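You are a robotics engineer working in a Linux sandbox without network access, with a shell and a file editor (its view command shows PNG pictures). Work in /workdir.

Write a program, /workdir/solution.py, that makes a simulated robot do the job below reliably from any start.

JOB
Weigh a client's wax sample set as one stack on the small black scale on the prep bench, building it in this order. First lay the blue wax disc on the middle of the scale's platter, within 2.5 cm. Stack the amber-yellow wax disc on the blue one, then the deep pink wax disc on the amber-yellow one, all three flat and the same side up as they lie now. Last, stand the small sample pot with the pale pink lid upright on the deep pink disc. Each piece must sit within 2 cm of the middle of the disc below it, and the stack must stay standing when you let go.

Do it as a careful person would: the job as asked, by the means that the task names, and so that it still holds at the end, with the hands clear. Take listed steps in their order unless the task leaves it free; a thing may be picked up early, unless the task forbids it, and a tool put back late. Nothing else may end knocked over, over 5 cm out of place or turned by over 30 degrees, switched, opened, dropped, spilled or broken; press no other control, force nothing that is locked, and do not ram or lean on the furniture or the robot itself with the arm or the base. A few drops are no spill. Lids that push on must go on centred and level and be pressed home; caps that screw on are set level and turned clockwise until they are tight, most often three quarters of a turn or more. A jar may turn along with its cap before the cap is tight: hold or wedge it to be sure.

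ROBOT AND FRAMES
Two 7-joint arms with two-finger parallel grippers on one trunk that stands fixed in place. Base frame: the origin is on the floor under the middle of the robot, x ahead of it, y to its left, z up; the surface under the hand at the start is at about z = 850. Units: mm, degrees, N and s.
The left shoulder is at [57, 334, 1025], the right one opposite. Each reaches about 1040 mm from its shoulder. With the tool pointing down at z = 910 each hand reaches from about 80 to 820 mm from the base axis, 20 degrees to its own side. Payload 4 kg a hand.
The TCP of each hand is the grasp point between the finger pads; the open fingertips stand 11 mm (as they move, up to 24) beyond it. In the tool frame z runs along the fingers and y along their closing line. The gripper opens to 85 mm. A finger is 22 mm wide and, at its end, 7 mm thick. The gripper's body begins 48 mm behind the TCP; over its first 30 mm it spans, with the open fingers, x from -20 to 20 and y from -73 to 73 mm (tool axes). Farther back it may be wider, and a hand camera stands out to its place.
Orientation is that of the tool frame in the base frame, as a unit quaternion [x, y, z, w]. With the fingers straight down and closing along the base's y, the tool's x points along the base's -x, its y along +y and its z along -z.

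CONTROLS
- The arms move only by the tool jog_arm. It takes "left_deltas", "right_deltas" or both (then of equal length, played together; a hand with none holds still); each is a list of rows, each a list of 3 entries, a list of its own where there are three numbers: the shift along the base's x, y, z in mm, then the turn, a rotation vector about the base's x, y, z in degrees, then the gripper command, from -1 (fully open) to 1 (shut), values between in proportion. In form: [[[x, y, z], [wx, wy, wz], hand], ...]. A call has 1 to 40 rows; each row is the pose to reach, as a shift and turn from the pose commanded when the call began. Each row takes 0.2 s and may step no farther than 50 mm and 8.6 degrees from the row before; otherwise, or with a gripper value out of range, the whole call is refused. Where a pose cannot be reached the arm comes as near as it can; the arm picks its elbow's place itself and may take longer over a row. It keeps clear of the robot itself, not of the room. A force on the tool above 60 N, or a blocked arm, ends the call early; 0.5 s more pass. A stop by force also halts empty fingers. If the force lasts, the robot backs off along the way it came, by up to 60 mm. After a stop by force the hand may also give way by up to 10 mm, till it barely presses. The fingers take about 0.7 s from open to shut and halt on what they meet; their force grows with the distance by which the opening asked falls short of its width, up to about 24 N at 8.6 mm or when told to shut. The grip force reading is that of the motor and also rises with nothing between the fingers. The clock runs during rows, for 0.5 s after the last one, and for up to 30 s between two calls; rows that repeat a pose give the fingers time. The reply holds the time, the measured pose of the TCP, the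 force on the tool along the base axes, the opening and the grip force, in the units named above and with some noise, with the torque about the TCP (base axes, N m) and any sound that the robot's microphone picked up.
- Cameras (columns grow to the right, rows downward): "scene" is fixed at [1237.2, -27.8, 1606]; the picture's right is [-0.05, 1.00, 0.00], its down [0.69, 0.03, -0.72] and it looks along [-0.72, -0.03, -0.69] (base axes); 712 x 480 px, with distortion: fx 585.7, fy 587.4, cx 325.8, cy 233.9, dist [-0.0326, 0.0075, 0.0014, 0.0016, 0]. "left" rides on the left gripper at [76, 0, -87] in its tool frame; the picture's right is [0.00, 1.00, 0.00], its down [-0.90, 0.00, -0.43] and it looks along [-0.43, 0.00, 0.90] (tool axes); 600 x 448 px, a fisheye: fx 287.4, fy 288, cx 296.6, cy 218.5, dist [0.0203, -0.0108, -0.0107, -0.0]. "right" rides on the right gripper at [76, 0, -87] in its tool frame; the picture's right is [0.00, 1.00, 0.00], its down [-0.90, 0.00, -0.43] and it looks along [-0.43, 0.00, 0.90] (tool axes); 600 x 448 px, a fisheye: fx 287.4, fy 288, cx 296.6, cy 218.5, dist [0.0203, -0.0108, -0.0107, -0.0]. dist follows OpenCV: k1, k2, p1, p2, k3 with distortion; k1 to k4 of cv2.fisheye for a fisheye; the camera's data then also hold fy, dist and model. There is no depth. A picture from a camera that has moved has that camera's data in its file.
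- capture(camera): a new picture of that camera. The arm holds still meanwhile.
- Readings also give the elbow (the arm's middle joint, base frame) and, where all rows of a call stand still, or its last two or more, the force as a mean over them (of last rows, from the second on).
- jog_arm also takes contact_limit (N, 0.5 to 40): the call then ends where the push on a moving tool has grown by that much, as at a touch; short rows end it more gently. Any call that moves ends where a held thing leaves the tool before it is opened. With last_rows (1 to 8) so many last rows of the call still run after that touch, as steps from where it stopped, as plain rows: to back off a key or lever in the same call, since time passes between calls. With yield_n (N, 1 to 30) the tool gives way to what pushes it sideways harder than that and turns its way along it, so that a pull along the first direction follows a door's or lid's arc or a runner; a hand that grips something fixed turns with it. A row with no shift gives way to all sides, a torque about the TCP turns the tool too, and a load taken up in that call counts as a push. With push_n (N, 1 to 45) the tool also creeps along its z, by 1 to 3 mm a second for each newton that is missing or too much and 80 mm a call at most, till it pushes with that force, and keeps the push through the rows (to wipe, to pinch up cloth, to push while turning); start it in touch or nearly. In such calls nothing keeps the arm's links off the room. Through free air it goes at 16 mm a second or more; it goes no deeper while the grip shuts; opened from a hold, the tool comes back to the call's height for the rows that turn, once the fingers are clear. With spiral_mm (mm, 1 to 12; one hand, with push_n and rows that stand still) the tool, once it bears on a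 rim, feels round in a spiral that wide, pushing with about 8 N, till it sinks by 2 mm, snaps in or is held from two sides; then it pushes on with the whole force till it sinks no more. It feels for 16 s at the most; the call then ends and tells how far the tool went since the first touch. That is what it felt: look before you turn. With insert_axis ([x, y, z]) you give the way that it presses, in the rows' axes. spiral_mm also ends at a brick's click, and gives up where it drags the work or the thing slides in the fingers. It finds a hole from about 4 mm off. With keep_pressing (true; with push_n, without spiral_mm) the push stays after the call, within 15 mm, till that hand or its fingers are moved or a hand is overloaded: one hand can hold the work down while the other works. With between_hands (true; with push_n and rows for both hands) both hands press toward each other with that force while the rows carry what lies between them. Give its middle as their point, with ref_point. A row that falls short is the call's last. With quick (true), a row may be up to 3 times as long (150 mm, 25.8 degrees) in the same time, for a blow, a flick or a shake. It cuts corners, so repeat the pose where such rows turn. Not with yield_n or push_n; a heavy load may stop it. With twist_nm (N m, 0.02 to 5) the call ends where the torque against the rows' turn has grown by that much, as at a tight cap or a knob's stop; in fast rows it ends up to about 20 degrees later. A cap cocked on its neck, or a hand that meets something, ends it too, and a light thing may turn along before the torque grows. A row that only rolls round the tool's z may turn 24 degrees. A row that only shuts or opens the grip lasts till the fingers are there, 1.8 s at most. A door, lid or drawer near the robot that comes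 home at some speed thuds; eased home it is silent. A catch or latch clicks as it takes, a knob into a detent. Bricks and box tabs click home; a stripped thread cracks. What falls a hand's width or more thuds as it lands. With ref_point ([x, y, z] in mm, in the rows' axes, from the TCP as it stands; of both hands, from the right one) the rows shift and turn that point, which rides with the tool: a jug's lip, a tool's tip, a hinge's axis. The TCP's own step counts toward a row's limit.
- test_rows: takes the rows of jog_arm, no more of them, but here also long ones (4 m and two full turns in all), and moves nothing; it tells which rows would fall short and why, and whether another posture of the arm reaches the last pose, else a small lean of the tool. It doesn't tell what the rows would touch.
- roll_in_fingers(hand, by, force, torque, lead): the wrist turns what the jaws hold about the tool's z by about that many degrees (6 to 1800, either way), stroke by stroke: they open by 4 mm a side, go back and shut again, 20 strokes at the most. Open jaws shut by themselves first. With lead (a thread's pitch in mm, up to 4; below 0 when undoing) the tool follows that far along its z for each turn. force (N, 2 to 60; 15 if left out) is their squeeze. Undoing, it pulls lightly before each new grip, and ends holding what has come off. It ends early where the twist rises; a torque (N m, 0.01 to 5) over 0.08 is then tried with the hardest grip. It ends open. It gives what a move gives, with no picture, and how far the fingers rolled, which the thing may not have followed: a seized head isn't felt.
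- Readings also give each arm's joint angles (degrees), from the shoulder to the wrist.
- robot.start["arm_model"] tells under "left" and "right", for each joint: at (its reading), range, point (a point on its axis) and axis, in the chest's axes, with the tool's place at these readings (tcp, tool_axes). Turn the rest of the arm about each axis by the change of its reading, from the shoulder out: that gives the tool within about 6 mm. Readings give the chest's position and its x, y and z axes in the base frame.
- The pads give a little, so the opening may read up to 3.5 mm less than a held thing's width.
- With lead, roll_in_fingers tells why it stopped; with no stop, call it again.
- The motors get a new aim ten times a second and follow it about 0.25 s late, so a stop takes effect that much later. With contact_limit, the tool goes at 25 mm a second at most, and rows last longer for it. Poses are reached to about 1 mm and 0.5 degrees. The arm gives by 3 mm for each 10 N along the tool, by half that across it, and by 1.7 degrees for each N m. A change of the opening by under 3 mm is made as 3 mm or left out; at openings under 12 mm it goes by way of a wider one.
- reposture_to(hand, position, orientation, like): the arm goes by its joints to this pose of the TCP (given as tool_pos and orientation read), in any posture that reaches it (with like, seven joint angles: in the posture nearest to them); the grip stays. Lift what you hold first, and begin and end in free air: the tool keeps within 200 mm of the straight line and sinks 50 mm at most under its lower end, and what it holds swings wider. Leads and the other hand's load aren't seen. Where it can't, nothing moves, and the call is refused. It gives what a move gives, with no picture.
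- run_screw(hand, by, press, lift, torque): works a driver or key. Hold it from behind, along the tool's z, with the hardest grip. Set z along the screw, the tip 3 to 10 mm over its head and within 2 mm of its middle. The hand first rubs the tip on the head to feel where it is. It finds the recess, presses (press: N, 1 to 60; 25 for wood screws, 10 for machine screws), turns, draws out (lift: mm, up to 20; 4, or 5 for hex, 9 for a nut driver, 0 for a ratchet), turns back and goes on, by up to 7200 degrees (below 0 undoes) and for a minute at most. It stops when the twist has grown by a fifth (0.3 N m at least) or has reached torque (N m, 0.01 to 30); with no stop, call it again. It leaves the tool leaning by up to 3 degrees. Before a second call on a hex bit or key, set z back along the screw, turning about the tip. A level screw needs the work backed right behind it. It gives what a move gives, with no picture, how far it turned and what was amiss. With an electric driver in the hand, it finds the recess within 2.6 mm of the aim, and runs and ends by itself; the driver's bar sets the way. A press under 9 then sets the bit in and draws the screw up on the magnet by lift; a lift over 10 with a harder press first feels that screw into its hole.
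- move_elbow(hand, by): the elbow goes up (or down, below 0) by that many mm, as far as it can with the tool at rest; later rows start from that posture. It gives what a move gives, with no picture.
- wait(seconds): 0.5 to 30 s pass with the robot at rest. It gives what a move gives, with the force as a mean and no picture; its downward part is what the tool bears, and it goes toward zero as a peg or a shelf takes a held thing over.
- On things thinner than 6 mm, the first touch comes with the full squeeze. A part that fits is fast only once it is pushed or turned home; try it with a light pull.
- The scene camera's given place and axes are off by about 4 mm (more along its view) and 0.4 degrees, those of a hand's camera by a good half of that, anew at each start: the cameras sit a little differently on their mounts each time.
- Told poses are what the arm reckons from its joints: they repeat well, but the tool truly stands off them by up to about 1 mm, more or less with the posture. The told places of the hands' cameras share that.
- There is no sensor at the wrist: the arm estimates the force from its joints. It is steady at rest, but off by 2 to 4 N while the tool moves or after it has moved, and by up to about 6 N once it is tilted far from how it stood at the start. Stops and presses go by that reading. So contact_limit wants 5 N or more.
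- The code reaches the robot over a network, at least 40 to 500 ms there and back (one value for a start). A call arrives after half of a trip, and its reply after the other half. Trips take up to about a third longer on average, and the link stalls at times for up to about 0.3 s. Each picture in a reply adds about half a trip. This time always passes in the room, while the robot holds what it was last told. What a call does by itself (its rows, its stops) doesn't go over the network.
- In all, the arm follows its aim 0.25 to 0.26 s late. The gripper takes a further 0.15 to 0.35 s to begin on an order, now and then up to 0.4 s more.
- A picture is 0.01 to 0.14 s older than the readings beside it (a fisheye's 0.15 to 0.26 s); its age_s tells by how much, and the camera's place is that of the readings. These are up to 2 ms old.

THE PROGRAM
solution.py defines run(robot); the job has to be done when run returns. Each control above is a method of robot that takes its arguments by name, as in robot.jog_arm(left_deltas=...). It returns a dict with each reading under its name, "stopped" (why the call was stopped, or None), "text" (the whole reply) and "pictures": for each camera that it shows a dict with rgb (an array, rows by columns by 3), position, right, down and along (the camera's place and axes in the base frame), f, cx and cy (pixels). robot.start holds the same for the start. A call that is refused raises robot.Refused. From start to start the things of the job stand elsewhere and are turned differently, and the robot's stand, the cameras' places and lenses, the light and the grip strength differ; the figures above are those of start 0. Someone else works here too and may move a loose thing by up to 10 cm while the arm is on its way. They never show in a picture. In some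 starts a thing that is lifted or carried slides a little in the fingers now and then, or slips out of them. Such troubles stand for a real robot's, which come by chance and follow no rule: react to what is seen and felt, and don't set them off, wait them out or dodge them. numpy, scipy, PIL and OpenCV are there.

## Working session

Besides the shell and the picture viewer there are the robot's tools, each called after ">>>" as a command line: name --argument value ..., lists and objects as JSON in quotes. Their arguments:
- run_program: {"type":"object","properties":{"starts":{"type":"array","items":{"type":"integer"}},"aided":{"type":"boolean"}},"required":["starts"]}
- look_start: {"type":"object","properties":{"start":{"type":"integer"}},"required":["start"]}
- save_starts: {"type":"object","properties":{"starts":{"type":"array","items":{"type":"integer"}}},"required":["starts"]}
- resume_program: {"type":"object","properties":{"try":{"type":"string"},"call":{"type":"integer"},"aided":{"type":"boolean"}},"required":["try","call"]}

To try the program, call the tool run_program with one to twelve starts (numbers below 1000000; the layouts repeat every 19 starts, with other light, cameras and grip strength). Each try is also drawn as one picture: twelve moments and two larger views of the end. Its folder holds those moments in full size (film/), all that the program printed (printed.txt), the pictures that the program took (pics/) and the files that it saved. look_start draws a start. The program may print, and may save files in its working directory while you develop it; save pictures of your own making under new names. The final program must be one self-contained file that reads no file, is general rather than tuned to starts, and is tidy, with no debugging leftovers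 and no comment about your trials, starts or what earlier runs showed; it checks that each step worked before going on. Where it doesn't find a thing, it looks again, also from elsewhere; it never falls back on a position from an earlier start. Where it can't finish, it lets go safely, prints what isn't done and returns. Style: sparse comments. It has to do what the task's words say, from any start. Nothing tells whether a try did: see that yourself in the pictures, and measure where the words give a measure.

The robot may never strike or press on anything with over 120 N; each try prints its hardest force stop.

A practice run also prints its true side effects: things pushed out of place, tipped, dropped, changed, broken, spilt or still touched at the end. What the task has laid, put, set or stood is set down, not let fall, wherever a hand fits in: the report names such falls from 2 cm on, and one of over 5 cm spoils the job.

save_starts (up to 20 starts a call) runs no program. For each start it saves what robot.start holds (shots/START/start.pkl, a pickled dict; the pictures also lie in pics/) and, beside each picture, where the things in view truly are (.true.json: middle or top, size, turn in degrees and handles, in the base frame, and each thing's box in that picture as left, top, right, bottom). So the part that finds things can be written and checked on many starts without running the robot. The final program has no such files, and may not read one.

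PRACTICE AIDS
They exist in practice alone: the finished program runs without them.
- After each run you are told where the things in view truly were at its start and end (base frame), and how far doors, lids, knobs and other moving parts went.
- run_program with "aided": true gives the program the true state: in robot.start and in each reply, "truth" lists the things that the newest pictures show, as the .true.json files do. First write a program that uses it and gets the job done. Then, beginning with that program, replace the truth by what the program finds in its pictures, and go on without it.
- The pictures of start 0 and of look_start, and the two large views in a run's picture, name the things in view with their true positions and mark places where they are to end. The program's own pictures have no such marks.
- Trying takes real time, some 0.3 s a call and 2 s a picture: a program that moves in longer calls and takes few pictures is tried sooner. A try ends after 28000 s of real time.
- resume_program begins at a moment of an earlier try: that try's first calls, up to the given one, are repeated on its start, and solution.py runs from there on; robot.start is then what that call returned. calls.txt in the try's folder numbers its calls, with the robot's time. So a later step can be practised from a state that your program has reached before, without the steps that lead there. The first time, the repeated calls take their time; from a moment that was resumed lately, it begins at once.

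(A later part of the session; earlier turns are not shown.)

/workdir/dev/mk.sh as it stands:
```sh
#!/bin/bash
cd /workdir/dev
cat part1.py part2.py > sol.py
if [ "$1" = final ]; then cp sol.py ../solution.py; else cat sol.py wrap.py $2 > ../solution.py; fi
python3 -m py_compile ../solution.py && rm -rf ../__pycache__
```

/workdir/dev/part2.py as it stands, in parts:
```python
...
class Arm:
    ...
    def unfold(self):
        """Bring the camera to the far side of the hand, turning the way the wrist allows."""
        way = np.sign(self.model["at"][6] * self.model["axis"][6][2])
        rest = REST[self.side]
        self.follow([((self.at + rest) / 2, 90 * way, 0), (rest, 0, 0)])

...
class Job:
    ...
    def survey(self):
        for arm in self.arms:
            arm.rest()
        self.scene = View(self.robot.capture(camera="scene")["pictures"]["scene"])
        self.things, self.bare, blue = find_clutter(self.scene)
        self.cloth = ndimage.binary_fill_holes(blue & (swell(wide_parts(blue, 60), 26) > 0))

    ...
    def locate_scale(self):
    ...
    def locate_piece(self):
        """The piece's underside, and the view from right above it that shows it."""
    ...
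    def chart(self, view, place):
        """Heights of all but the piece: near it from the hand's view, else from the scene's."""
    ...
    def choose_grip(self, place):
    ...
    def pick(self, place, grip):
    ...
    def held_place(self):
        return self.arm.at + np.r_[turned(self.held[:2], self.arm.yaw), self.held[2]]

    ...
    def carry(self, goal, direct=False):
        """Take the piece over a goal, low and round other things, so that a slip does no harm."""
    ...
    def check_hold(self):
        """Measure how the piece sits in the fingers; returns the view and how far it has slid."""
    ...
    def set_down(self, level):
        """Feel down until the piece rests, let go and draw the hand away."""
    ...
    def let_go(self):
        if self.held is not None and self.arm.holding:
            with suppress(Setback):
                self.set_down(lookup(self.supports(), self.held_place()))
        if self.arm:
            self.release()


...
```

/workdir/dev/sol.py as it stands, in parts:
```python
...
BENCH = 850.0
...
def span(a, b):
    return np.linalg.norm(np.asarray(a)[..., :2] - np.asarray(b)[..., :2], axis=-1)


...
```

>>> run_program --starts '[3,4,6,7,8,10,11,13,14,15,17,1]' --aided true

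```text
start 3: the program ran to its end; ended at 209 s after 101 calls; force stops 0; side effects: none; picture: runs/015_start3/film.png
truly, at the start (base frame, mm): azulene wax tablet middle [521.0, 75.0, 858.0], turned 75.0 degrees; bench scale pan top [810.0, -220.0, 883.0], turned -90.0 degrees; honey wax tablet middle [619.0, 242.0, 858.0], turned 128.0 degrees; rose wax tablet middle [459.0, 137.0, 858.0], turned 170.0 degrees; sample pot of cream middle [607.0, 73.0, 859.0], turned -120.0 degrees; bench cloth middle [537.0, -148.0, 853.0], its own corners [[647.0, -241.0, 853.0], [632.0, -44.0, 854.0], [434.0, -58.0, 853.0], [449.0, -255.0, 853.0]], 100% lying open; bench scale tare button middle [724.0, -266.0, 875.0], slid to -0.0 (shut 0.0, open 3.0); gel spatula middle [740.0, 80.0, 855.0], turned 94.0 degrees; prep bench end stack top drawer middle [617.0, -89.0, 698.0], slid to 0.0 (shut 0.0, open 343.0); bench scale middle [793.0, -220.0, 861.0], turned -90.0 degrees; bench scale platter middle [812.0, -220.0, 881.0], slid to 0.4 (shut 0.0, open 6.0)
truly, at the end (base frame, mm): azulene wax tablet middle [808.0, -219.0, 890.0], turned 49.0 degrees; bench scale pan top [810.0, -220.0, 882.0], turned -90.0 degrees; honey wax tablet middle [810.0, -218.0, 906.0], turned 96.0 degrees; rose wax tablet middle [812.0, -216.0, 922.0], turned 133.0 degrees; sample pot of cream middle [813.0, -215.0, 940.0], turned -136.0 degrees; bench cloth middle [537.0, -148.0, 853.0], its own corners [[647.0, -241.0, 853.0], [632.0, -44.0, 854.0], [434.0, -58.0, 853.0], [449.0, -255.0, 853.0]], 100% lying open
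truly, parts that move: bench scale tare button slides from 0 (shut) to 3 (open) mm: -0 at the start, -0 to -0 on the way, -0 at the end; prep bench end stack top drawer slides from 0 (shut) to 343 (open) mm: 0 at the start, 0 to 0 on the way, 0 at the end; bench scale platter slides from 0 (shut) to 6 (open) mm: 0.4 at the start, 0.4 to 1.8 on the way, 0.7 at the end; cordless firming wand power switch turns from -7 (shut) to 7 (open) degrees: -7 at the start, -7 to -7 on the way, -7 at the end; prep bench second-row stack top drawer slides from 0 (shut) to 343 (open) mm: -0 at the start, -0 to -0 on the way, -0 at the end; prep bench end stack second drawer slides from 0 (shut) to 343 (open) mm: 0 at the start, 0 to 0 on the way, 0 at the end; label printer print button slides from 0 (shut) to 3 (open) mm: -0 at the start, -0 to -0 on the way, -0 at the end; prep bench second-row stack second drawer slides from 0 (shut) to 343 (open) mm: 0 at the start, 0 to 0 on the way, 0 at the end
Trying the blue disc again: it slipped out of the fingers.
The blue disc is in place, 2 mm off the middle.
The amber disc is in place, 2 mm off the middle.
The deep pink disc is in place, 2 mm off the middle.
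The sample pot is in place, 1 mm off the middle.
The stack is complete.

start 4: the program ran to its end; ended at 168 s after 91 calls; force stops 0; side effects: none; picture: runs/015_start4/film.png
truly, at the start (base frame, mm): azulene wax tablet middle [615.0, 83.0, 858.0], turned -157.0 degrees; bench scale pan top [810.0, -220.0, 883.0], turned -90.0 degrees; honey wax tablet middle [454.0, 241.0, 858.0], turned 23.0 degrees; rose wax tablet middle [585.0, 305.0, 858.0], turned 61.0 degrees; sample pot of cream middle [686.0, 128.0, 859.0], turned 50.0 degrees; bench cloth middle [537.0, -148.0, 853.0], its own corners [[647.0, -241.0, 853.0], [632.0, -44.0, 854.0], [434.0, -58.0, 853.0], [449.0, -255.0, 853.0]], 100% lying open; bench scale tare button middle [724.0, -266.0, 875.0], slid to -0.0 (shut 0.0, open 3.0); gel spatula middle [740.0, 80.0, 855.0], turned 94.0 degrees; prep bench end stack top drawer middle [617.0, -89.0, 698.0], slid to 0.0 (shut 0.0, open 343.0); open tub of contact gel middle [760.0, 290.0, 875.0], turned -90.0 degrees; bench scale middle [793.0, -220.0, 861.0], turned -90.0 degrees; bench scale platter middle [812.0, -220.0, 881.0], slid to 0.4 (shut 0.0, open 6.0); clay brush middle [815.0, 70.0, 856.0], turned 87.0 degrees
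truly, at the end (base frame, mm): azulene wax tablet middle [809.0, -220.0, 890.0], turned 179.0 degrees; bench scale pan top [810.0, -220.0, 882.0], turned -90.0 degrees; honey wax tablet middle [811.0, -219.0, 906.0], turned -20.0 degrees; rose wax tablet middle [813.0, -218.0, 922.0], turned 70.0 degrees; sample pot of cream middle [814.0, -217.0, 940.0], turned 26.0 degrees; bench cloth middle [537.0, -148.0, 853.0], its own corners [[647.0, -241.0, 853.0], [632.0, -44.0, 854.0], [434.0, -58.0, 853.0], [449.0, -255.0, 853.0]], 100% lying open
truly, parts that move: bench scale tare button slides from 0 (shut) to 3 (open) mm: -0 at the start, -0 to -0 on the way, -0 at the end; prep bench end stack top drawer slides from 0 (shut) to 343 (open) mm: 0 at the start, 0 to 0 on the way, 0 at the end; bench scale platter slides from 0 (shut) to 6 (open) mm: 0.4 at the start, 0.4 to 1.8 on the way, 0.7 at the end; cordless firming wand power switch turns from -7 (shut) to 7 (open) degrees: -7 at the start, -7 to -7 on the way, -7 at the end; prep bench second-row stack top drawer slides from 0 (shut) to 343 (open) mm: -0 at the start, -0 to -0 on the way, -0 at the end; label printer print button slides from 0 (shut) to 3 (open) mm: -0 at the start, -0 to -0 on the way, -0 at the end; prep bench second-row stack second drawer slides from 0 (shut) to 343 (open) mm: 0 at the start, 0 to 0 on the way, 0 at the end
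The blue disc is in place, 1 mm off the middle.
The amber disc is in place, 3 mm off the middle.
The deep pink disc is in place, 2 mm off the middle.
The sample pot is in place, 1 mm off the middle.
The stack is complete.

start 6: the program ran to its end; ended at 160 s after 88 calls; force stops 0; side effects: none; picture: runs/015_start6/film.png
truly, at the start (base frame, mm): azulene wax tablet middle [666.0, 191.0, 858.0], turned 128.0 degrees; bench scale pan top [810.0, -270.0, 883.0], turned -90.0 degrees; honey wax tablet middle [458.0, 49.0, 858.0], turned -82.0 degrees; rose wax tablet middle [649.0, 26.0, 858.0], turned -26.0 degrees; sample pot of cream middle [547.0, 89.0, 859.0], turned 106.0 degrees; bench cloth middle [537.0, -198.0, 853.0], its own corners [[647.0, -291.0, 853.0], [632.0, -94.0, 854.0], [434.0, -108.0, 853.0], [449.0, -305.0, 853.0]], 100% lying open; bench scale tare button middle [724.0, -316.0, 875.0], slid to -0.0 (shut 0.0, open 3.0); gel spatula middle [740.0, 30.0, 855.0], turned 94.0 degrees; prep bench end stack top drawer middle [617.0, -139.0, 698.0], slid to 0.0 (shut 0.0, open 343.0); bench scale middle [793.0, -270.0, 861.0], turned -90.0 degrees; bench scale platter middle [812.0, -270.0, 881.0], slid to 0.4 (shut 0.0, open 6.0)
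truly, at the end (base frame, mm): azulene wax tablet middle [808.0, -268.0, 890.0], turned 96.0 degrees; bench scale pan top [810.0, -270.0, 882.0], turned -90.0 degrees; honey wax tablet middle [809.0, -268.0, 906.0], turned -116.0 degrees; rose wax tablet middle [809.0, -268.0, 922.0], turned -48.0 degrees; sample pot of cream middle [808.0, -268.0, 940.0], turned 73.0 degrees; bench cloth middle [537.0, -198.0, 853.0], its own corners [[647.0, -291.0, 853.0], [632.0, -94.0, 854.0], [434.0, -108.0, 853.0], [449.0, -305.0, 853.0]], 100% lying open
truly, parts that move: bench scale tare button slides from 0 (shut) to 3 (open) mm: -0 at the start, -0 to -0 on the way, -0 at the end; prep bench end stack top drawer slides from 0 (shut) to 343 (open) mm: 0 at the start, 0 to 0 on the way, 0 at the end; bench scale platter slides from 0 (shut) to 6 (open) mm: 0.4 at the start, 0.4 to 2.2 on the way, 0.7 at the end; cordless firming wand power switch turns from -7 (shut) to 7 (open) degrees: -7 at the start, -7 to -7 on the way, -7 at the end; prep bench second-row stack top drawer slides from 0 (shut) to 343 (open) mm: -0 at the start, -0 to -0 on the way, -0 at the end; prep bench end stack second drawer slides from 0 (shut) to 343 (open) mm: 0 at the start, 0 to 0 on the way, 0 at the end; label printer print button slides from 0 (shut) to 3 (open) mm: -0 at the start, -0 to -0 on the way, -0 at the end; prep bench second-row stack second drawer slides from 0 (shut) to 343 (open) mm: 0 at the start, 0 to 0 on the way, 0 at the end
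The blue disc is in place, 1 mm off the middle.
The amber disc is in place, 1 mm off the middle.
The deep pink disc is in place, 1 mm off the middle.
The sample pot is in place, 0 mm off the middle.
The stack is complete.

start 7: the program ran to its end; ended at 176 s after 92 calls; force stops 0; side effects: none; picture: runs/015_start7/film.png
truly, at the start (base frame, mm): azulene wax tablet middle [493.0, 108.0, 858.0], turned -116.0 degrees; bench scale pan top [810.0, -170.0, 883.0], turned -90.0 degrees; honey wax tablet middle [629.0, 380.0, 858.0], turned -19.0 degrees; rose wax tablet middle [444.0, 290.0, 858.0], turned -131.0 degrees; sample pot of cream middle [662.0, 46.0, 859.0], turned -144.0 degrees; bench cloth middle [537.0, -98.0, 853.0], its own corners [[647.0, -191.0, 853.0], [632.0, 6.0, 854.0], [434.0, -8.0, 853.0], [449.0, -205.0, 853.0]], 100% lying open; bench scale tare button middle [724.0, -216.0, 875.0], slid to -0.0 (shut 0.0, open 3.0); gel spatula middle [740.0, 130.0, 855.0], turned 94.0 degrees; bench scale middle [793.0, -170.0, 861.0], turned -90.0 degrees; bench scale platter middle [812.0, -170.0, 881.0], slid to 0.4 (shut 0.0, open 6.0); prep bench end stack top drawer middle [617.0, -39.0, 698.0], slid to 0.0 (shut 0.0, open 343.0)
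truly, at the end (base frame, mm): azulene wax tablet middle [809.0, -171.0, 890.0], turned -144.0 degrees; honey wax tablet middle [812.0, -170.0, 906.0], turned -53.0 degrees; rose wax tablet middle [815.0, -169.0, 922.0], turned -179.0 degrees; sample pot of cream middle [815.0, -168.0, 940.0], turned -159.0 degrees
truly, parts that move: bench scale tare button slides from 0 (shut) to 3 (open) mm: -0 at the start, -0 to -0 on the way, -0 at the end; bench scale platter slides from 0 (shut) to 6 (open) mm: 0.4 at the start, 0.4 to 2 on the way, 0.7 at the end; prep bench end stack top drawer slides from 0 (shut) to 343 (open) mm: 0 at the start, 0 to 0 on the way, 0 at the end; cordless firming wand power switch turns from -7 (shut) to 7 (open) degrees: -7 at the start, -7 to -7 on the way, -7 at the end; label printer print button slides from 0 (shut) to 3 (open) mm: -0 at the start, -0 to -0 on the way, -0 at the end; prep bench second-row stack top drawer slides from 0 (shut) to 343 (open) mm: -0 at the start, -0 to -0 on the way, -0 at the end; prep bench end stack second drawer slides from 0 (shut) to 343 (open) mm: 0 at the start, 0 to 0 on the way, 0 at the end; prep bench second-row stack second drawer slides from 0 (shut) to 343 (open) mm: 0 at the start, 0 to 0 on the way, 0 at the end
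The blue disc is in place, 3 mm off the middle.
The amber disc is in place, 2 mm off the middle.
The deep pink disc is in place, 3 mm off the middle.
The sample pot is in place, 2 mm off the middle.
The stack is complete.

start 8: the program ran to its end; ended at 204 s after 105 calls; force stops 0; side effects: none; picture: runs/015_start8/film.png
truly, at the start (base frame, mm): azulene wax tablet middle [610.0, 310.0, 858.0], turned 18.0 degrees; bench scale pan top [810.0, -170.0, 883.0], turned -90.0 degrees; honey wax tablet middle [589.0, 384.0, 858.0], turned 37.0 degrees; rose wax tablet middle [496.0, 179.0, 858.0], turned -113.0 degrees; sample pot of cream middle [502.0, 106.0, 859.0], turned -10.0 degrees; bench cloth middle [537.0, -98.0, 853.0], its own corners [[647.0, -191.0, 853.0], [632.0, 6.0, 854.0], [434.0, -8.0, 853.0], [449.0, -205.0, 853.0]], 100% lying open; open tub of contact gel middle [760.0, 340.0, 875.0], turned -90.0 degrees
truly, at the end (base frame, mm): azulene wax tablet middle [809.0, -170.0, 890.0], turned -15.0 degrees; bench scale pan top [810.0, -170.0, 882.0], turned -90.0 degrees; honey wax tablet middle [809.0, -170.0, 906.0], turned 15.0 degrees; rose wax tablet middle [808.0, -170.0, 922.0], turned -145.0 degrees; sample pot of cream middle [808.0, -170.0, 940.0], turned -38.0 degrees
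truly, parts that move: bench scale tare button slides from 0 (shut) to 3 (open) mm: -0 at the start, -0 to -0 on the way, -0 at the end; bench scale platter slides from 0 (shut) to 6 (open) mm: 0.4 at the start, 0.4 to 1.9 on the way, 0.7 at the end; cordless firming wand power switch turns from -7 (shut) to 7 (open) degrees: -7 at the start, -7 to -7 on the way, -7 at the end; label printer print button slides from 0 (shut) to 3 (open) mm: -0 at the start, -0 to -0 on the way, -0 at the end; prep bench second-row stack top drawer slides from 0 (shut) to 343 (open) mm: -0 at the start, -0 to -0 on the way, -0 at the end; prep bench end stack top drawer slides from 0 (shut) to 343 (open) mm: 0 at the start, 0 to 0 on the way, 0 at the end; prep bench second-row stack second drawer slides from 0 (shut) to 343 (open) mm: 0 at the start, 0 to 0 on the way, 0 at the end; prep bench end stack second drawer slides from 0 (shut) to 343 (open) mm: 0 at the start, 0 to 0 on the way, 0 at the end
The blue disc is in place, 1 mm off the middle.
The amber disc is in place, 1 mm off the middle.
Trying the deep pink disc again: it slipped out of the fingers.
The deep pink disc is in place, 1 mm off the middle.
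The sample pot is in place, 0 mm off the middle.
The stack is complete.

start 10: the program ran to its end; ended at 195 s after 93 calls; force stops 0; side effects: none; picture: runs/015_start10/film.png
truly, at the start (base frame, mm): azulene wax tablet middle [613.0, 37.0, 858.0], turned -12.0 degrees; bench scale pan top [810.0, -270.0, 883.0], turned -90.0 degrees; honey wax tablet middle [633.0, 212.0, 858.0], turned -14.0 degrees; rose wax tablet middle [602.0, 354.0, 858.0], turned 167.0 degrees; sample pot of cream middle [453.0, 88.0, 859.0], turned 16.0 degrees; bench cloth middle [537.0, -198.0, 853.0], its own corners [[647.0, -291.0, 853.0], [632.0, -94.0, 854.0], [434.0, -108.0, 853.0], [449.0, -305.0, 853.0]], 100% lying open; open tub of contact gel middle [760.0, 240.0, 875.0], turned -90.0 degrees; prep bench second-row stack top drawer middle [617.0, 322.0, 698.0], slid to -0.0 (shut 0.0, open 343.0); gel spatula middle [740.0, 30.0, 855.0], turned 94.0 degrees; bench scale tare button middle [724.0, -316.0, 875.0], slid to -0.0 (shut 0.0, open 3.0); practice belly pad middle [810.0, 460.0, 880.0], turned -90.0 degrees
truly, at the end (base frame, mm): azulene wax tablet middle [808.0, -269.0, 890.0], turned -37.0 degrees; bench scale pan top [810.0, -270.0, 882.0], turned -90.0 degrees; honey wax tablet middle [809.0, -268.0, 906.0], turned -49.0 degrees; rose wax tablet middle [810.0, -267.0, 922.0], turned 121.0 degrees; sample pot of cream middle [809.0, -268.0, 940.0], turned -21.0 degrees; bench cloth middle [537.0, -198.0, 853.0], its own corners [[647.0, -291.0, 853.0], [632.0, -94.0, 854.0], [434.0, -108.0, 853.0], [449.0, -305.0, 853.0]], 100% lying open
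truly, parts that move: prep bench second-row stack top drawer slides from 0 (shut) to 343 (open) mm: -0 at the start, -0 to -0 on the way, -0 at the end; bench scale tare button slides from 0 (shut) to 3 (open) mm: -0 at the start, -0 to -0 on the way, -0 at the end; bench scale platter slides from 0 (shut) to 6 (open) mm: 0.4 at the start, 0.4 to 2 on the way, 0.7 at the end; cordless firming wand power switch turns from -7 (shut) to 7 (open) degrees: -7 at the start, -7 to -7 on the way, -7 at the end; prep bench end stack top drawer slides from 0 (shut) to 343 (open) mm: 0 at the start, 0 to 0 on the way, 0 at the end; prep bench second-row stack second drawer slides from 0 (shut) to 343 (open) mm: 0 at the start, 0 to 0 on the way, 0 at the end; label printer print button slides from 0 (shut) to 3 (open) mm: -0 at the start, -0 to -0 on the way, -0 at the end; mask mixer start button slides from 0 (shut) to 3 (open) mm: -0 at the start, -0 to -0 on the way, -0 at the end
The blue disc is in place, 1 mm off the middle.
The amber disc is in place, 1 mm off the middle.
The deep pink disc is in place, 1 mm off the middle.
The sample pot is in place, 1 mm off the middle.
The stack is complete.

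start 11: the program ran to its end; ended at 196 s after 127 calls; force stops 0; side effects: none; picture: runs/015_start11/film.png
truly, at the start (base frame, mm): azulene wax tablet middle [547.0, 235.0, 858.0], turned 27.0 degrees; bench scale pan top [810.0, -220.0, 883.0], turned -90.0 degrees; honey wax tablet middle [674.0, -23.0, 858.0], turned 92.0 degrees; rose wax tablet middle [514.0, 139.0, 858.0], turned -124.0 degrees; sample pot of cream middle [641.0, 208.0, 859.0], turned 152.0 degrees; bench cloth middle [537.0, -148.0, 853.0], its own corners [[647.0, -241.0, 853.0], [632.0, -44.0, 854.0], [434.0, -58.0, 853.0], [449.0, -255.0, 853.0]], 100% lying open; bench scale tare button middle [724.0, -266.0, 875.0], slid to -0.0 (shut 0.0, open 3.0); gel spatula middle [740.0, 80.0, 855.0], turned 94.0 degrees; open tub of contact gel middle [760.0, 290.0, 875.0], turned -90.0 degrees
truly, at the end (base frame, mm): azulene wax tablet middle [810.0, -217.0, 890.0], turned -4.0 degrees; bench scale pan top [810.0, -220.0, 882.0], turned -90.0 degrees; honey wax tablet middle [811.0, -217.0, 906.0], turned 83.0 degrees; rose wax tablet middle [813.0, -217.0, 922.0], turned -156.0 degrees; sample pot of cream middle [815.0, -216.0, 940.0], turned 123.0 degrees; bench cloth middle [537.0, -148.0, 853.0], its own corners [[647.0, -241.0, 853.0], [632.0, -44.0, 854.0], [434.0, -58.0, 853.0], [449.0, -255.0, 853.0]], 100% lying open
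truly, parts that move: bench scale tare button slides from 0 (shut) to 3 (open) mm: -0 at the start, -0 to -0 on the way, -0 at the end; bench scale platter slides from 0 (shut) to 6 (open) mm: 0.4 at the start, 0.4 to 2.1 on the way, 0.7 at the end; cordless firming wand power switch turns from -7 (shut) to 7 (open) degrees: -7 at the start, -7 to -7 on the way, -7 at the end; label printer print button slides from 0 (shut) to 3 (open) mm: -0 at the start, -0 to -0 on the way, -0 at the end; prep bench second-row stack top drawer slides from 0 (shut) to 343 (open) mm: -0 at the start, -0 to -0 on the way, -0 at the end; prep bench end stack top drawer slides from 0 (shut) to 343 (open) mm: 0 at the start, 0 to 0 on the way, 0 at the end; prep bench second-row stack second drawer slides from 0 (shut) to 343 (open) mm: 0 at the start, 0 to 0 on the way, 0 at the end; prep bench end stack second drawer slides from 0 (shut) to 343 (open) mm: 0 at the start, 0 to 0 on the way, 0 at the end
Trying the blue disc again: it has moved.
The blue disc is in place, 3 mm off the middle.
Trying the amber disc again: it slipped out of the fingers.
The amber disc is in place, 2 mm off the middle.
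Trying the deep pink disc again: it slipped out of the fingers.
The deep pink disc is in place, 1 mm off the middle.
The sample pot is in place, 1 mm off the middle.
The stack is complete.

start 13: the program ran to its end; ended at 164 s after 90 calls; force stops 0; side effects: none; picture: runs/015_start13/film.png
truly, at the start (base frame, mm): azulene wax tablet middle [589.0, 55.0, 858.0], turned -19.0 degrees; bench scale pan top [810.0, -220.0, 883.0], turned -90.0 degrees; honey wax tablet middle [552.0, 340.0, 858.0], turned 83.0 degrees; rose wax tablet middle [663.0, 45.0, 858.0], turned 45.0 degrees; sample pot of cream middle [509.0, 154.0, 859.0], turned -178.0 degrees; bench cloth middle [537.0, -148.0, 853.0], its own corners [[647.0, -241.0, 853.0], [632.0, -44.0, 854.0], [434.0, -58.0, 853.0], [449.0, -255.0, 853.0]], 100% lying open; bench scale tare button middle [724.0, -266.0, 875.0], slid to -0.0 (shut 0.0, open 3.0); gel spatula middle [740.0, 80.0, 855.0], turned 94.0 degrees; bench scale middle [793.0, -220.0, 861.0], turned -90.0 degrees; bench scale platter middle [812.0, -220.0, 881.0], slid to 0.4 (shut 0.0, open 6.0); prep bench end stack top drawer middle [617.0, -89.0, 698.0], slid to 0.0 (shut 0.0, open 343.0)
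truly, at the end (base frame, mm): azulene wax tablet middle [807.0, -221.0, 890.0], turned -43.0 degrees; bench scale pan top [810.0, -220.0, 882.0], turned -90.0 degrees; honey wax tablet middle [808.0, -221.0, 906.0], turned 43.0 degrees; rose wax tablet middle [808.0, -221.0, 922.0], turned 26.0 degrees; sample pot of cream middle [806.0, -222.0, 940.0], turned 147.0 degrees; bench cloth middle [537.0, -148.0, 853.0], its own corners [[647.0, -241.0, 853.0], [632.0, -44.0, 854.0], [434.0, -58.0, 853.0], [449.0, -255.0, 853.0]], 100% lying open
truly, parts that move: bench scale tare button slides from 0 (shut) to 3 (open) mm: -0 at the start, -0 to -0 on the way, -0 at the end; bench scale platter slides from 0 (shut) to 6 (open) mm: 0.4 at the start, 0.4 to 1.9 on the way, 0.7 at the end; prep bench end stack top drawer slides from 0 (shut) to 343 (open) mm: 0 at the start, 0 to 0 on the way, 0 at the end; cordless firming wand power switch turns from -7 (shut) to 7 (open) degrees: -7 at the start, -7 to -7 on the way, -7 at the end; label printer print button slides from 0 (shut) to 3 (open) mm: -0 at the start, -0 to -0 on the way, -0 at the end; prep bench second-row stack top drawer slides from 0 (shut) to 343 (open) mm: -0 at the start, -0 to -0 on the way, -0 at the end; prep bench second-row stack second drawer slides from 0 (shut) to 343 (open) mm: 0 at the start, 0 to 0 on the way, 0 at the end; prep bench end stack second drawer slides from 0 (shut) to 343 (open) mm: 0 at the start, 0 to 0 on the way, 0 at the end
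The blue disc is in place, 1 mm off the middle.
The amber disc is in place, 1 mm off the middle.
The deep pink disc is in place, 1 mm off the middle.
The sample pot is in place, 1 mm off the middle.
The stack is complete.

start 14: the program ran to its end; ended at 169 s after 91 calls; force stops 0; side effects: none; picture: runs/015_start14/film.png
truly, at the start (base frame, mm): azulene wax tablet middle [474.0, 112.0, 858.0], turned 96.0 degrees; bench scale pan top [810.0, -170.0, 883.0], turned -90.0 degrees; honey wax tablet middle [571.0, 331.0, 858.0], turned -5.0 degrees; rose wax tablet middle [503.0, 332.0, 858.0], turned 162.0 degrees; sample pot of cream middle [744.0, -60.0, 859.0], turned -63.0 degrees; bench cloth middle [537.0, -98.0, 853.0], its own corners [[647.0, -191.0, 853.0], [632.0, 6.0, 854.0], [434.0, -8.0, 853.0], [449.0, -205.0, 853.0]], 100% lying open; open tub of contact gel middle [760.0, 340.0, 875.0], turned -90.0 degrees; bench scale tare button middle [724.0, -216.0, 875.0], slid to -0.0 (shut 0.0, open 3.0); prep bench second-row stack top drawer middle [617.0, 422.0, 698.0], slid to -0.0 (shut 0.0, open 343.0); prep bench end stack top drawer middle [617.0, -39.0, 698.0], slid to 0.0 (shut 0.0, open 343.0); bench scale middle [793.0, -170.0, 861.0], turned -90.0 degrees; gel spatula middle [740.0, 130.0, 855.0], turned 94.0 degrees; practice belly pad middle [810.0, 560.0, 880.0], turned -90.0 degrees; bench scale platter middle [812.0, -170.0, 881.0], slid to 0.4 (shut 0.0, open 6.0)
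truly, at the end (base frame, mm): azulene wax tablet middle [808.0, -168.0, 890.0], turned 66.0 degrees; bench scale pan top [810.0, -170.0, 882.0], turned -90.0 degrees; honey wax tablet middle [812.0, -167.0, 906.0], turned -56.0 degrees; rose wax tablet middle [815.0, -166.0, 922.0], turned 123.0 degrees; sample pot of cream middle [819.0, -165.0, 940.0], turned -38.0 degrees
truly, parts that move: bench scale tare button slides from 0 (shut) to 3 (open) mm: -0 at the start, -0 to -0 on the way, -0 at the end; prep bench second-row stack top drawer slides from 0 (shut) to 343 (open) mm: -0 at the start, -0 to -0 on the way, -0 at the end; prep bench end stack top drawer slides from 0 (shut) to 343 (open) mm: 0 at the start, 0 to 0 on the way, 0 at the end; bench scale platter slides from 0 (shut) to 6 (open) mm: 0.4 at the start, 0.4 to 1.9 on the way, 0.7 at the end; cordless firming wand power switch turns from -7 (shut) to 7 (open) degrees: -7 at the start, -7 to -7 on the way, -7 at the end; label printer print button slides from 0 (shut) to 3 (open) mm: -0 at the start, -0 to -0 on the way, -0 at the end
The blue disc is in place, 4 mm off the middle.
The amber disc is in place, 3 mm off the middle.
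The deep pink disc is in place, 4 mm off the middle.
The sample pot is in place, 3 mm off the middle.
The stack is complete.

start 15: the program ran to its end; ended at 181 s after 98 calls; force stops 0; side effects: none; picture: runs/015_start15/film.png
truly, at the start (base frame, mm): azulene wax tablet middle [713.0, 254.0, 858.0], turned 90.0 degrees; bench scale pan top [810.0, -170.0, 883.0], turned -90.0 degrees; honey wax tablet middle [453.0, 47.0, 858.0], turned -89.0 degrees; rose wax tablet middle [534.0, 236.0, 858.0], turned -78.0 degrees; sample pot of cream middle [679.0, -10.0, 859.0], turned 68.0 degrees; bench cloth middle [537.0, -98.0, 853.0], its own corners [[647.0, -191.0, 853.0], [632.0, 6.0, 854.0], [434.0, -8.0, 853.0], [449.0, -205.0, 853.0]], 100% lying open; bench scale tare button middle [724.0, -216.0, 875.0], slid to -0.0 (shut 0.0, open 3.0); bench scale middle [793.0, -170.0, 861.0], turned -90.0 degrees; bench scale platter middle [812.0, -170.0, 881.0], slid to 0.4 (shut 0.0, open 6.0)
truly, at the end (base frame, mm): azulene wax tablet middle [808.0, -171.0, 890.0], turned 60.0 degrees; bench scale pan top [810.0, -170.0, 882.0], turned -90.0 degrees; honey wax tablet middle [809.0, -171.0, 906.0], turned -116.0 degrees; rose wax tablet middle [809.0, -170.0, 922.0], turned -112.0 degrees; sample pot of cream middle [809.0, -171.0, 940.0], turned 27.0 degrees
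truly, parts that move: bench scale tare button slides from 0 (shut) to 3 (open) mm: -0 at the start, -0 to -0 on the way, -0 at the end; bench scale platter slides from 0 (shut) to 6 (open) mm: 0.4 at the start, 0.4 to 2.1 on the way, 0.7 at the end; cordless firming wand power switch turns from -7 (shut) to 7 (open) degrees: -7 at the start, -7 to -7 on the way, -7 at the end; prep bench end stack top drawer slides from 0 (shut) to 343 (open) mm: 0 at the start, 0 to 0 on the way, 0 at the end; label printer print button slides from 0 (shut) to 3 (open) mm: -0 at the start, -0 to -0 on the way, -0 at the end; prep bench second-row stack top drawer slides from 0 (shut) to 343 (open) mm: -0 at the start, -0 to -0 on the way, -0 at the end; prep bench end stack second drawer slides from 0 (shut) to 343 (open) mm: 0 at the start, 0 to 0 on the way, 0 at the end; prep bench second-row stack second drawer slides from 0 (shut) to 343 (open) mm: 0 at the start, 0 to 0 on the way, 0 at the end
Trying the blue disc again: it has moved.
The blue disc is in place, 1 mm off the middle.
The amber disc is in place, 0 mm off the middle.
The deep pink disc is in place, 1 mm off the middle.
The sample pot is in place, 1 mm off the middle.
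The stack is complete.

start 17: the program ran to its end; ended at 169 s after 100 calls; force stops 0; side effects: none; picture: runs/015_start17/film.png
truly, at the start (base frame, mm): azulene wax tablet middle [565.0, 127.0, 858.0], turned 174.0 degrees; bench scale pan top [810.0, -220.0, 883.0], turned -90.0 degrees; honey wax tablet middle [659.0, 106.0, 858.0], turned -115.0 degrees; rose wax tablet middle [490.0, 325.0, 858.0], turned -135.0 degrees; sample pot of cream middle [832.0, -50.0, 859.0], turned 100.0 degrees; bench cloth middle [537.0, -148.0, 853.0], its own corners [[647.0, -241.0, 853.0], [632.0, -44.0, 854.0], [434.0, -58.0, 853.0], [449.0, -255.0, 853.0]], 100% lying open; bench scale tare button middle [724.0, -266.0, 875.0], slid to -0.0 (shut 0.0, open 3.0); gel spatula middle [740.0, 80.0, 855.0], turned 94.0 degrees; open tub of contact gel middle [760.0, 290.0, 875.0], turned -90.0 degrees
truly, at the end (base frame, mm): azulene wax tablet middle [809.0, -219.0, 890.0], turned 143.0 degrees; bench scale pan top [810.0, -220.0, 882.0], turned -90.0 degrees; honey wax tablet middle [811.0, -219.0, 906.0], turned -138.0 degrees; rose wax tablet middle [813.0, -219.0, 922.0], turned -179.0 degrees; sample pot of cream middle [814.0, -219.0, 940.0], turned 93.0 degrees; bench cloth middle [537.0, -148.0, 853.0], its own corners [[647.0, -241.0, 853.0], [632.0, -44.0, 854.0], [434.0, -58.0, 853.0], [449.0, -255.0, 853.0]], 100% lying open
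truly, parts that move: bench scale tare button slides from 0 (shut) to 3 (open) mm: -0 at the start, -0 to -0 on the way, -0 at the end; bench scale platter slides from 0 (shut) to 6 (open) mm: 0.4 at the start, 0.4 to 1.8 on the way, 0.7 at the end; label printer print button slides from 0 (shut) to 3 (open) mm: -0 at the start, -0 to -0 on the way, -0 at the end; cordless firming wand power switch turns from -7 (shut) to 7 (open) degrees: -7 at the start, -7 to -7 on the way, -7 at the end; prep bench end stack top drawer slides from 0 (shut) to 343 (open) mm: 0 at the start, 0 to 0 on the way, 0 at the end; prep bench second-row stack top drawer slides from 0 (shut) to 343 (open) mm: -0 at the start, -0 to -0 on the way, -0 at the end; prep bench second-row stack second drawer slides from 0 (shut) to 343 (open) mm: 0 at the start, 0 to 0 on the way, 0 at the end
Trying the blue disc again: it has moved.
The blue disc is in place, 1 mm off the middle.
The amber disc is in place, 2 mm off the middle.
The deep pink disc is in place, 2 mm off the middle.
The sample pot is in place, 0 mm off the middle.
The stack is complete.

start 1: the program ran to its end; ended at 164 s after 100 calls; force stops 0; side effects: none; picture: runs/015_start1/film.png
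truly, at the start (base frame, mm): azulene wax tablet middle [728.0, -58.0, 858.0], turned -137.0 degrees; bench scale pan top [810.0, -220.0, 883.0], turned -90.0 degrees; honey wax tablet middle [556.0, 159.0, 858.0], turned 166.0 degrees; rose wax tablet middle [437.0, 228.0, 858.0], turned -169.0 degrees; sample pot of cream middle [571.0, 32.0, 859.0], turned -177.0 degrees; bench cloth middle [537.0, -148.0, 853.0], its own corners [[647.0, -241.0, 853.0], [632.0, -44.0, 854.0], [434.0, -58.0, 853.0], [449.0, -255.0, 853.0]], 100% lying open; gel spatula middle [740.0, 80.0, 855.0], turned 94.0 degrees; open tub of contact gel middle [760.0, 290.0, 875.0], turned -90.0 degrees; bench scale tare button middle [724.0, -266.0, 875.0], slid to -0.0 (shut 0.0, open 3.0); clay brush middle [815.0, 70.0, 856.0], turned 87.0 degrees
truly, at the end (base frame, mm): azulene wax tablet middle [808.0, -220.0, 890.0], turned -146.0 degrees; bench scale pan top [810.0, -220.0, 882.0], turned -90.0 degrees; honey wax tablet middle [807.0, -218.0, 906.0], turned 137.0 degrees; rose wax tablet middle [807.0, -219.0, 922.0], turned 148.0 degrees; sample pot of cream middle [805.0, -219.0, 940.0], turned 160.0 degrees; bench cloth middle [537.0, -148.0, 853.0], its own corners [[647.0, -241.0, 853.0], [632.0, -44.0, 854.0], [434.0, -58.0, 853.0], [449.0, -255.0, 853.0]], 100% lying open
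truly, parts that move: bench scale tare button slides from 0 (shut) to 3 (open) mm: -0 at the start, -0 to -0 on the way, -0 at the end; bench scale platter slides from 0 (shut) to 6 (open) mm: 0.4 at the start, 0.4 to 2 on the way, 0.7 at the end; cordless firming wand power switch turns from -7 (shut) to 7 (open) degrees: -7 at the start, -7 to -7 on the way, -7 at the end; prep bench end stack top drawer slides from 0 (shut) to 343 (open) mm: 0 at the start, 0 to 0 on the way, 0 at the end; label printer print button slides from 0 (shut) to 3 (open) mm: -0 at the start, -0 to -0 on the way, -0 at the end; prep bench second-row stack top drawer slides from 0 (shut) to 343 (open) mm: -0 at the start, -0 to -0 on the way, -0 at the end; prep bench second-row stack second drawer slides from 0 (shut) to 343 (open) mm: 0 at the start, 0 to 0 on the way, 0 at the end; prep bench end stack second drawer slides from 0 (shut) to 343 (open) mm: 0 at the start, 0 to 0 on the way, 0 at the end
The blue disc is in place, 1 mm off the middle.
Trying the amber disc again: it has moved.
The amber disc is in place, 1 mm off the middle.
The deep pink disc is in place, 1 mm off the middle.
The sample pot is in place, 1 mm off the middle.
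The stack is complete.
```

```bash
cd /workdir/runs && for d in 015_start3 015_start8 015_start11; do echo == $d; grep -E -B2 -A6 "left the tool" $d/trace.txt | sed -E 's/\[[-0-9, ]+\] *(stopped|$)/\1/' | cut -c1-210; done; for d in 015_*; do echo $d $(grep gauge $d/trace.txt | awk '{print $9}') '|' $(grep -E "pick>squeeze|put_on_stack [0-9]" $d/trace.txt | awk '{print $8"/"$9}'); done
```

```text
== 015_start3
   PIC 5 right pick azul[521.0, 75.0, 858.0]t0 hone[619.0, 242.0, 858.0]t0 rose[459.0, 137.0, 858.0]t0 samp[607.0, 73.0, 859.0]t0
40.7 r pick>squeeze>set_jaws 2 [517.1, 72.0, 876.8] 39.9 16.6 [-1.5, -1.1, 0.3] 
43.2 r put_on_stack>carry 17 [614.9, 9.3, 904.7] 36.3 0.0 [-2.2, -2.1, 0.9] stopped in row 9 (right hand): the held thing left the tool; the commanded pose is now the 
44.8 r put_on_stack>carry>confirm>squeeze>set_jaws 2 [615.0, 8.9, 905.1] 32.3 0.1 [-1.6, -1.9, 0.9] 
46.6 r let_go>release>set_jaws 2 [615.0, 8.9, 905.0] 55.4 0.1 [-1.6, -2.0, 1.0] 
48.9 r let_go>release>withdraw 7 [557.9, -10.7, 1009.2] 55.4 0.1 [-1.7, -1.2, -0.6] 
50.2 r locate_piece>look>hover>travel 2 [564.8, -22.8, 982.3] 85.1 0.1 [-1.2, -0.6, 0.6] 
   PIC 6 right locate_piece>look azul[585.0, 32.0, 858.0]t0 hone[619.0, 242.0, 858.0]t0 rose[459.0, 137.0, 858.0]t0 samp[659.0, 17.0, 859.0]t0
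52.9 r locate_piece>look>hover>travel 2 [530.9, -3.5, 980.3] 85.1 0.0 [-0.1, -1.3, -0.4] 
== 015_start8
   PIC 19 right pick azul[809.0, -170.0, 890.0]t0 hone[809.0, -170.0, 906.0]t0 rose[496.0, 179.0, 858.0]t0 samp[502.0, 106.0, 859.0]t0
122.1 r pick>squeeze>set_jaws 2 [491.1, 175.8, 877.5] 38.3 7.5 [-1.7, 2.1, -0.6] 
125.3 r put_on_stack>carry 20 [634.3, 41.4, 904.9] 36.0 0.1 [-2.8, 0.4, -0.6] stopped in row 13 (right hand): the held thing left the tool; the commanded pose is now th 
126.8 r put_on_stack>carry>confirm>squeeze>set_jaws 2 [634.3, 41.4, 904.8] 32.0 0.0 [-2.7, 0.8, -1.0] 
128.4 r let_go>release>set_jaws 2 [634.3, 41.4, 904.9] 55.1 0.1 [-2.7, 0.8, -0.9] 
130.7 r let_go>release>withdraw 7 [579.1, 17.6, 1010.1] 55.1 0.1 [-0.9, 2.4, -1.2] 
132.4 r locate_piece>look>hover>travel 2 [583.5, 7.9, 981.7] 85.1 0.1 [-1.9, 1.8, -2.1] 
   PIC 20 right locate_piece>look azul[809.0, -170.0, 890.0]t0 hone[809.0, -170.0, 906.0]t0 rose[590.0, 83.0, 858.0]t0 samp[502.0, 106.0, 859.0]t0
134.3 r locate_piece>look>hover>travel 2 [537.5, 41.0, 981.1] 85.1 0.0 [-0.8, 2.3, -2.1] 
== 015_start11
   PIC 15 right pick azul[810.0, -218.0, 891.0]t0 hone[674.0, -23.0, 858.0]t0 rose[514.0, 139.0, 858.0]t0 samp[641.0, 208.0, 859.0]t0
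78.7 r pick>squeeze>set_jaws 2 [670.6, -23.1, 876.9] 40.5 19.2 [-1.5, 1.2, 1.2] 
80.2 r put_on_stack>carry 8 [704.7, -47.9, 906.2] 34.3 0.0 [-1.1, 1.5, 1.1] stopped in row 5 (right hand): the held thing left the tool; the commanded pose is now the 
81.5 r put_on_stack>carry>confirm>squeeze>set_jaws 2 [704.9, -47.6, 906.0] 28.6 0.0 [-1.4, 0.5, 0.9] 
83.1 r let_go>release>set_jaws 2 [704.8, -47.6, 906.0] 55.8 0.1 [-1.3, 0.5, 0.9] 
85.0 r let_go>release>withdraw 7 [648.1, -67.7, 1011.9] 55.8 0.0 [-1.7, 1.9, 0.4] 
86.3 r locate_piece>look>hover>travel 1 [649.5, -73.5, 980.7] 85.3 0.0 [-1.6, 0.8, 1.0] 
   PIC 16 right locate_piece>look azul[810.0, -218.0, 891.0]t0 hone[676.0, -22.0, 858.0]t0 rose[514.0, 139.0, 858.0]t0 samp[641.0, 208.0, 859.0]t0
87.5 r locate_piece>look>hover>travel 2 [619.9, -49.8, 982.2] 85.3 0.1 [-1.6, 0.4, 1.1] 
--
   PIC 26 right pick azul[810.0, -217.0, 890.0]t0 hone[811.0, -218.0, 906.0]t0 rose[514.0, 139.0, 858.0]t0 samp[641.0, 208.0, 859.0]t0
124.6 r pick>squeeze>set_jaws 2 [510.3, 135.9, 877.0] 39.4 12.5 [-0.3, 2.5, 0.6] 
127.9 r put_on_stack>carry 19 [687.6, -23.9, 904.2] 34.3 0.1 [-0.6, 2.3, 2.2] stopped in row 15 (right hand): the held thing left the tool; the commanded pose is now th 
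129.3 r put_on_stack>carry>confirm>squeeze>set_jaws 2 [687.8, -24.1, 904.0] 29.2 0.1 [-1.1, 1.7, 1.6] 
130.8 r let_go>release>set_jaws 2 [687.8, -24.1, 904.0] 55.1 0.0 [-1.0, 1.6, 1.6] 
132.8 r let_go>release>withdraw 7 [631.1, -44.0, 1009.0] 55.1 0.0 [-0.4, 2.4, 1.1] 
134.8 r locate_piece>look>hover>travel 1 [634.0, -50.7, 980.6] 85.3 0.0 [-2.4, 0.5, 1.0] 
   PIC 27 right locate_piece>look azul[810.0, -217.0, 890.0]t0 hone[811.0, -218.0, 906.0]t0 rose[647.0, 16.0, 858.0]t0 samp[641.0, 208.0, 859.0]t0
136.0 r locate_piece>look>hover>travel 2 [591.1, -17.1, 981.9] 85.3 0.0 [-1.7, 0.7, 1.5] 
015_start1 12.7 18.0 | 39.7/24.4 39.7/24.3 39.7/24.1 39.7/24.2 38.8/23.5 38.8/24.2 30.7/24.1 30.7/23.8
015_start10 19.5 19.7 | 40.0/18.5 40.0/19.3 40.0/18.3 40.0/18.4 40.0/20.4 39.2/13.9 30.8/21.3 30.8/20.6
015_start11 26.2 24.2 | 39.1/19.3 37.7/18.9 40.5/19.2 40.1/19.5 40.1/18.8 39.4/12.5 40.1/14.6 40.1/14.4 30.9/19.0 30.9/18.9
015_start13 23.1 22.9 | 40.0/17.4 40.0/17.1 40.7/17.2 40.7/17.2 40.3/16.6 40.3/16.6 30.2/16.9 30.2/17.1
015_start14 30.2 20.6 | 39.1/18.0 39.1/17.5 39.1/18.3 39.1/17.9 39.1/14.2 39.1/14.4 30.7/22.0 30.7/22.6
015_start15 35.3 34.9 | 39.1/21.2 39.1/21.1 40.1/17.1 40.1/17.0 39.6/11.6 39.6/12.1 30.5/17.5 30.5/17.0
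015_start17 23.0 24.0 | 39.4/17.0 39.4/17.2 39.4/17.6 39.4/17.3 39.4/13.0 39.4/12.8 30.3/17.3 30.3/17.0
015_start3 33.1 35.8 | 39.9/16.6 39.6/20.0 39.6/20.0 40.3/23.8 40.3/23.2 39.6/16.7 39.6/16.2 30.4/23.4 30.4/23.0
015_start4 14.6 15.8 | 39.6/27.7 39.6/27.5 39.6/27.7 39.6/27.5 39.2/25.7 38.7/25.7 30.8/27.3 30.8/27.3
015_start6 28.2 31.5 | 39.7/18.3 39.7/18.5 39.3/19.2 39.3/19.2 39.3/15.1 39.3/14.8 30.4/22.9 30.4/23.0
015_start7 27.3 27.4 | 40.8/19.7 40.8/19.7 40.8/19.8 40.8/19.6 40.0/15.7 37.2/9.0 30.7/19.7 30.7/19.3
015_start8 34.8 33.8 | 39.3/20.3 39.3/20.3 39.3/16.4 39.3/16.0 38.3/7.5 38.3/6.6 38.0/6.1 30.7/15.8 30.7/16.6
```

```bash
cd /workdir/dev && cat > x_grip.py <<'EOF'

def _run(robot):
    job = Job(robot)
    for arm in job.arms:
        arm.bite = 4
        arm.unfold()
    job.locate_scale()
    job.survey()
    A, B = np.array([520., 60.]), np.array([600., -130.])
    for n in range(27):
        bite = (4.2, 7.0, 14.0)[n % 3]
        job.right.bite = bite
        try:
            place, view = job.locate_piece()
            job.lead = place
            job.chart(view, place)
            job.pick(place, job.choose_grip(place))
            o = [job.right.opening]
            try:
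                for leg in range(3):
                    here = job.held_place()[:2]
                    job.carry(A if span(here, A) > span(here, B) else B, direct=True)
                    o.append(job.right.opening)
                    if o[-1] < o[0] - 2: break
                print(bite, o, round(job.check_hold()[1], 1))
                job.set_down(BENCH)
            except Setback as e:
                print(bite, o, 'OUT', e)
                job.let_go()
        except Setback as e:
            job.let_go()
EOF
./mk.sh dev x_grip.py
```

```text
(no output)
```

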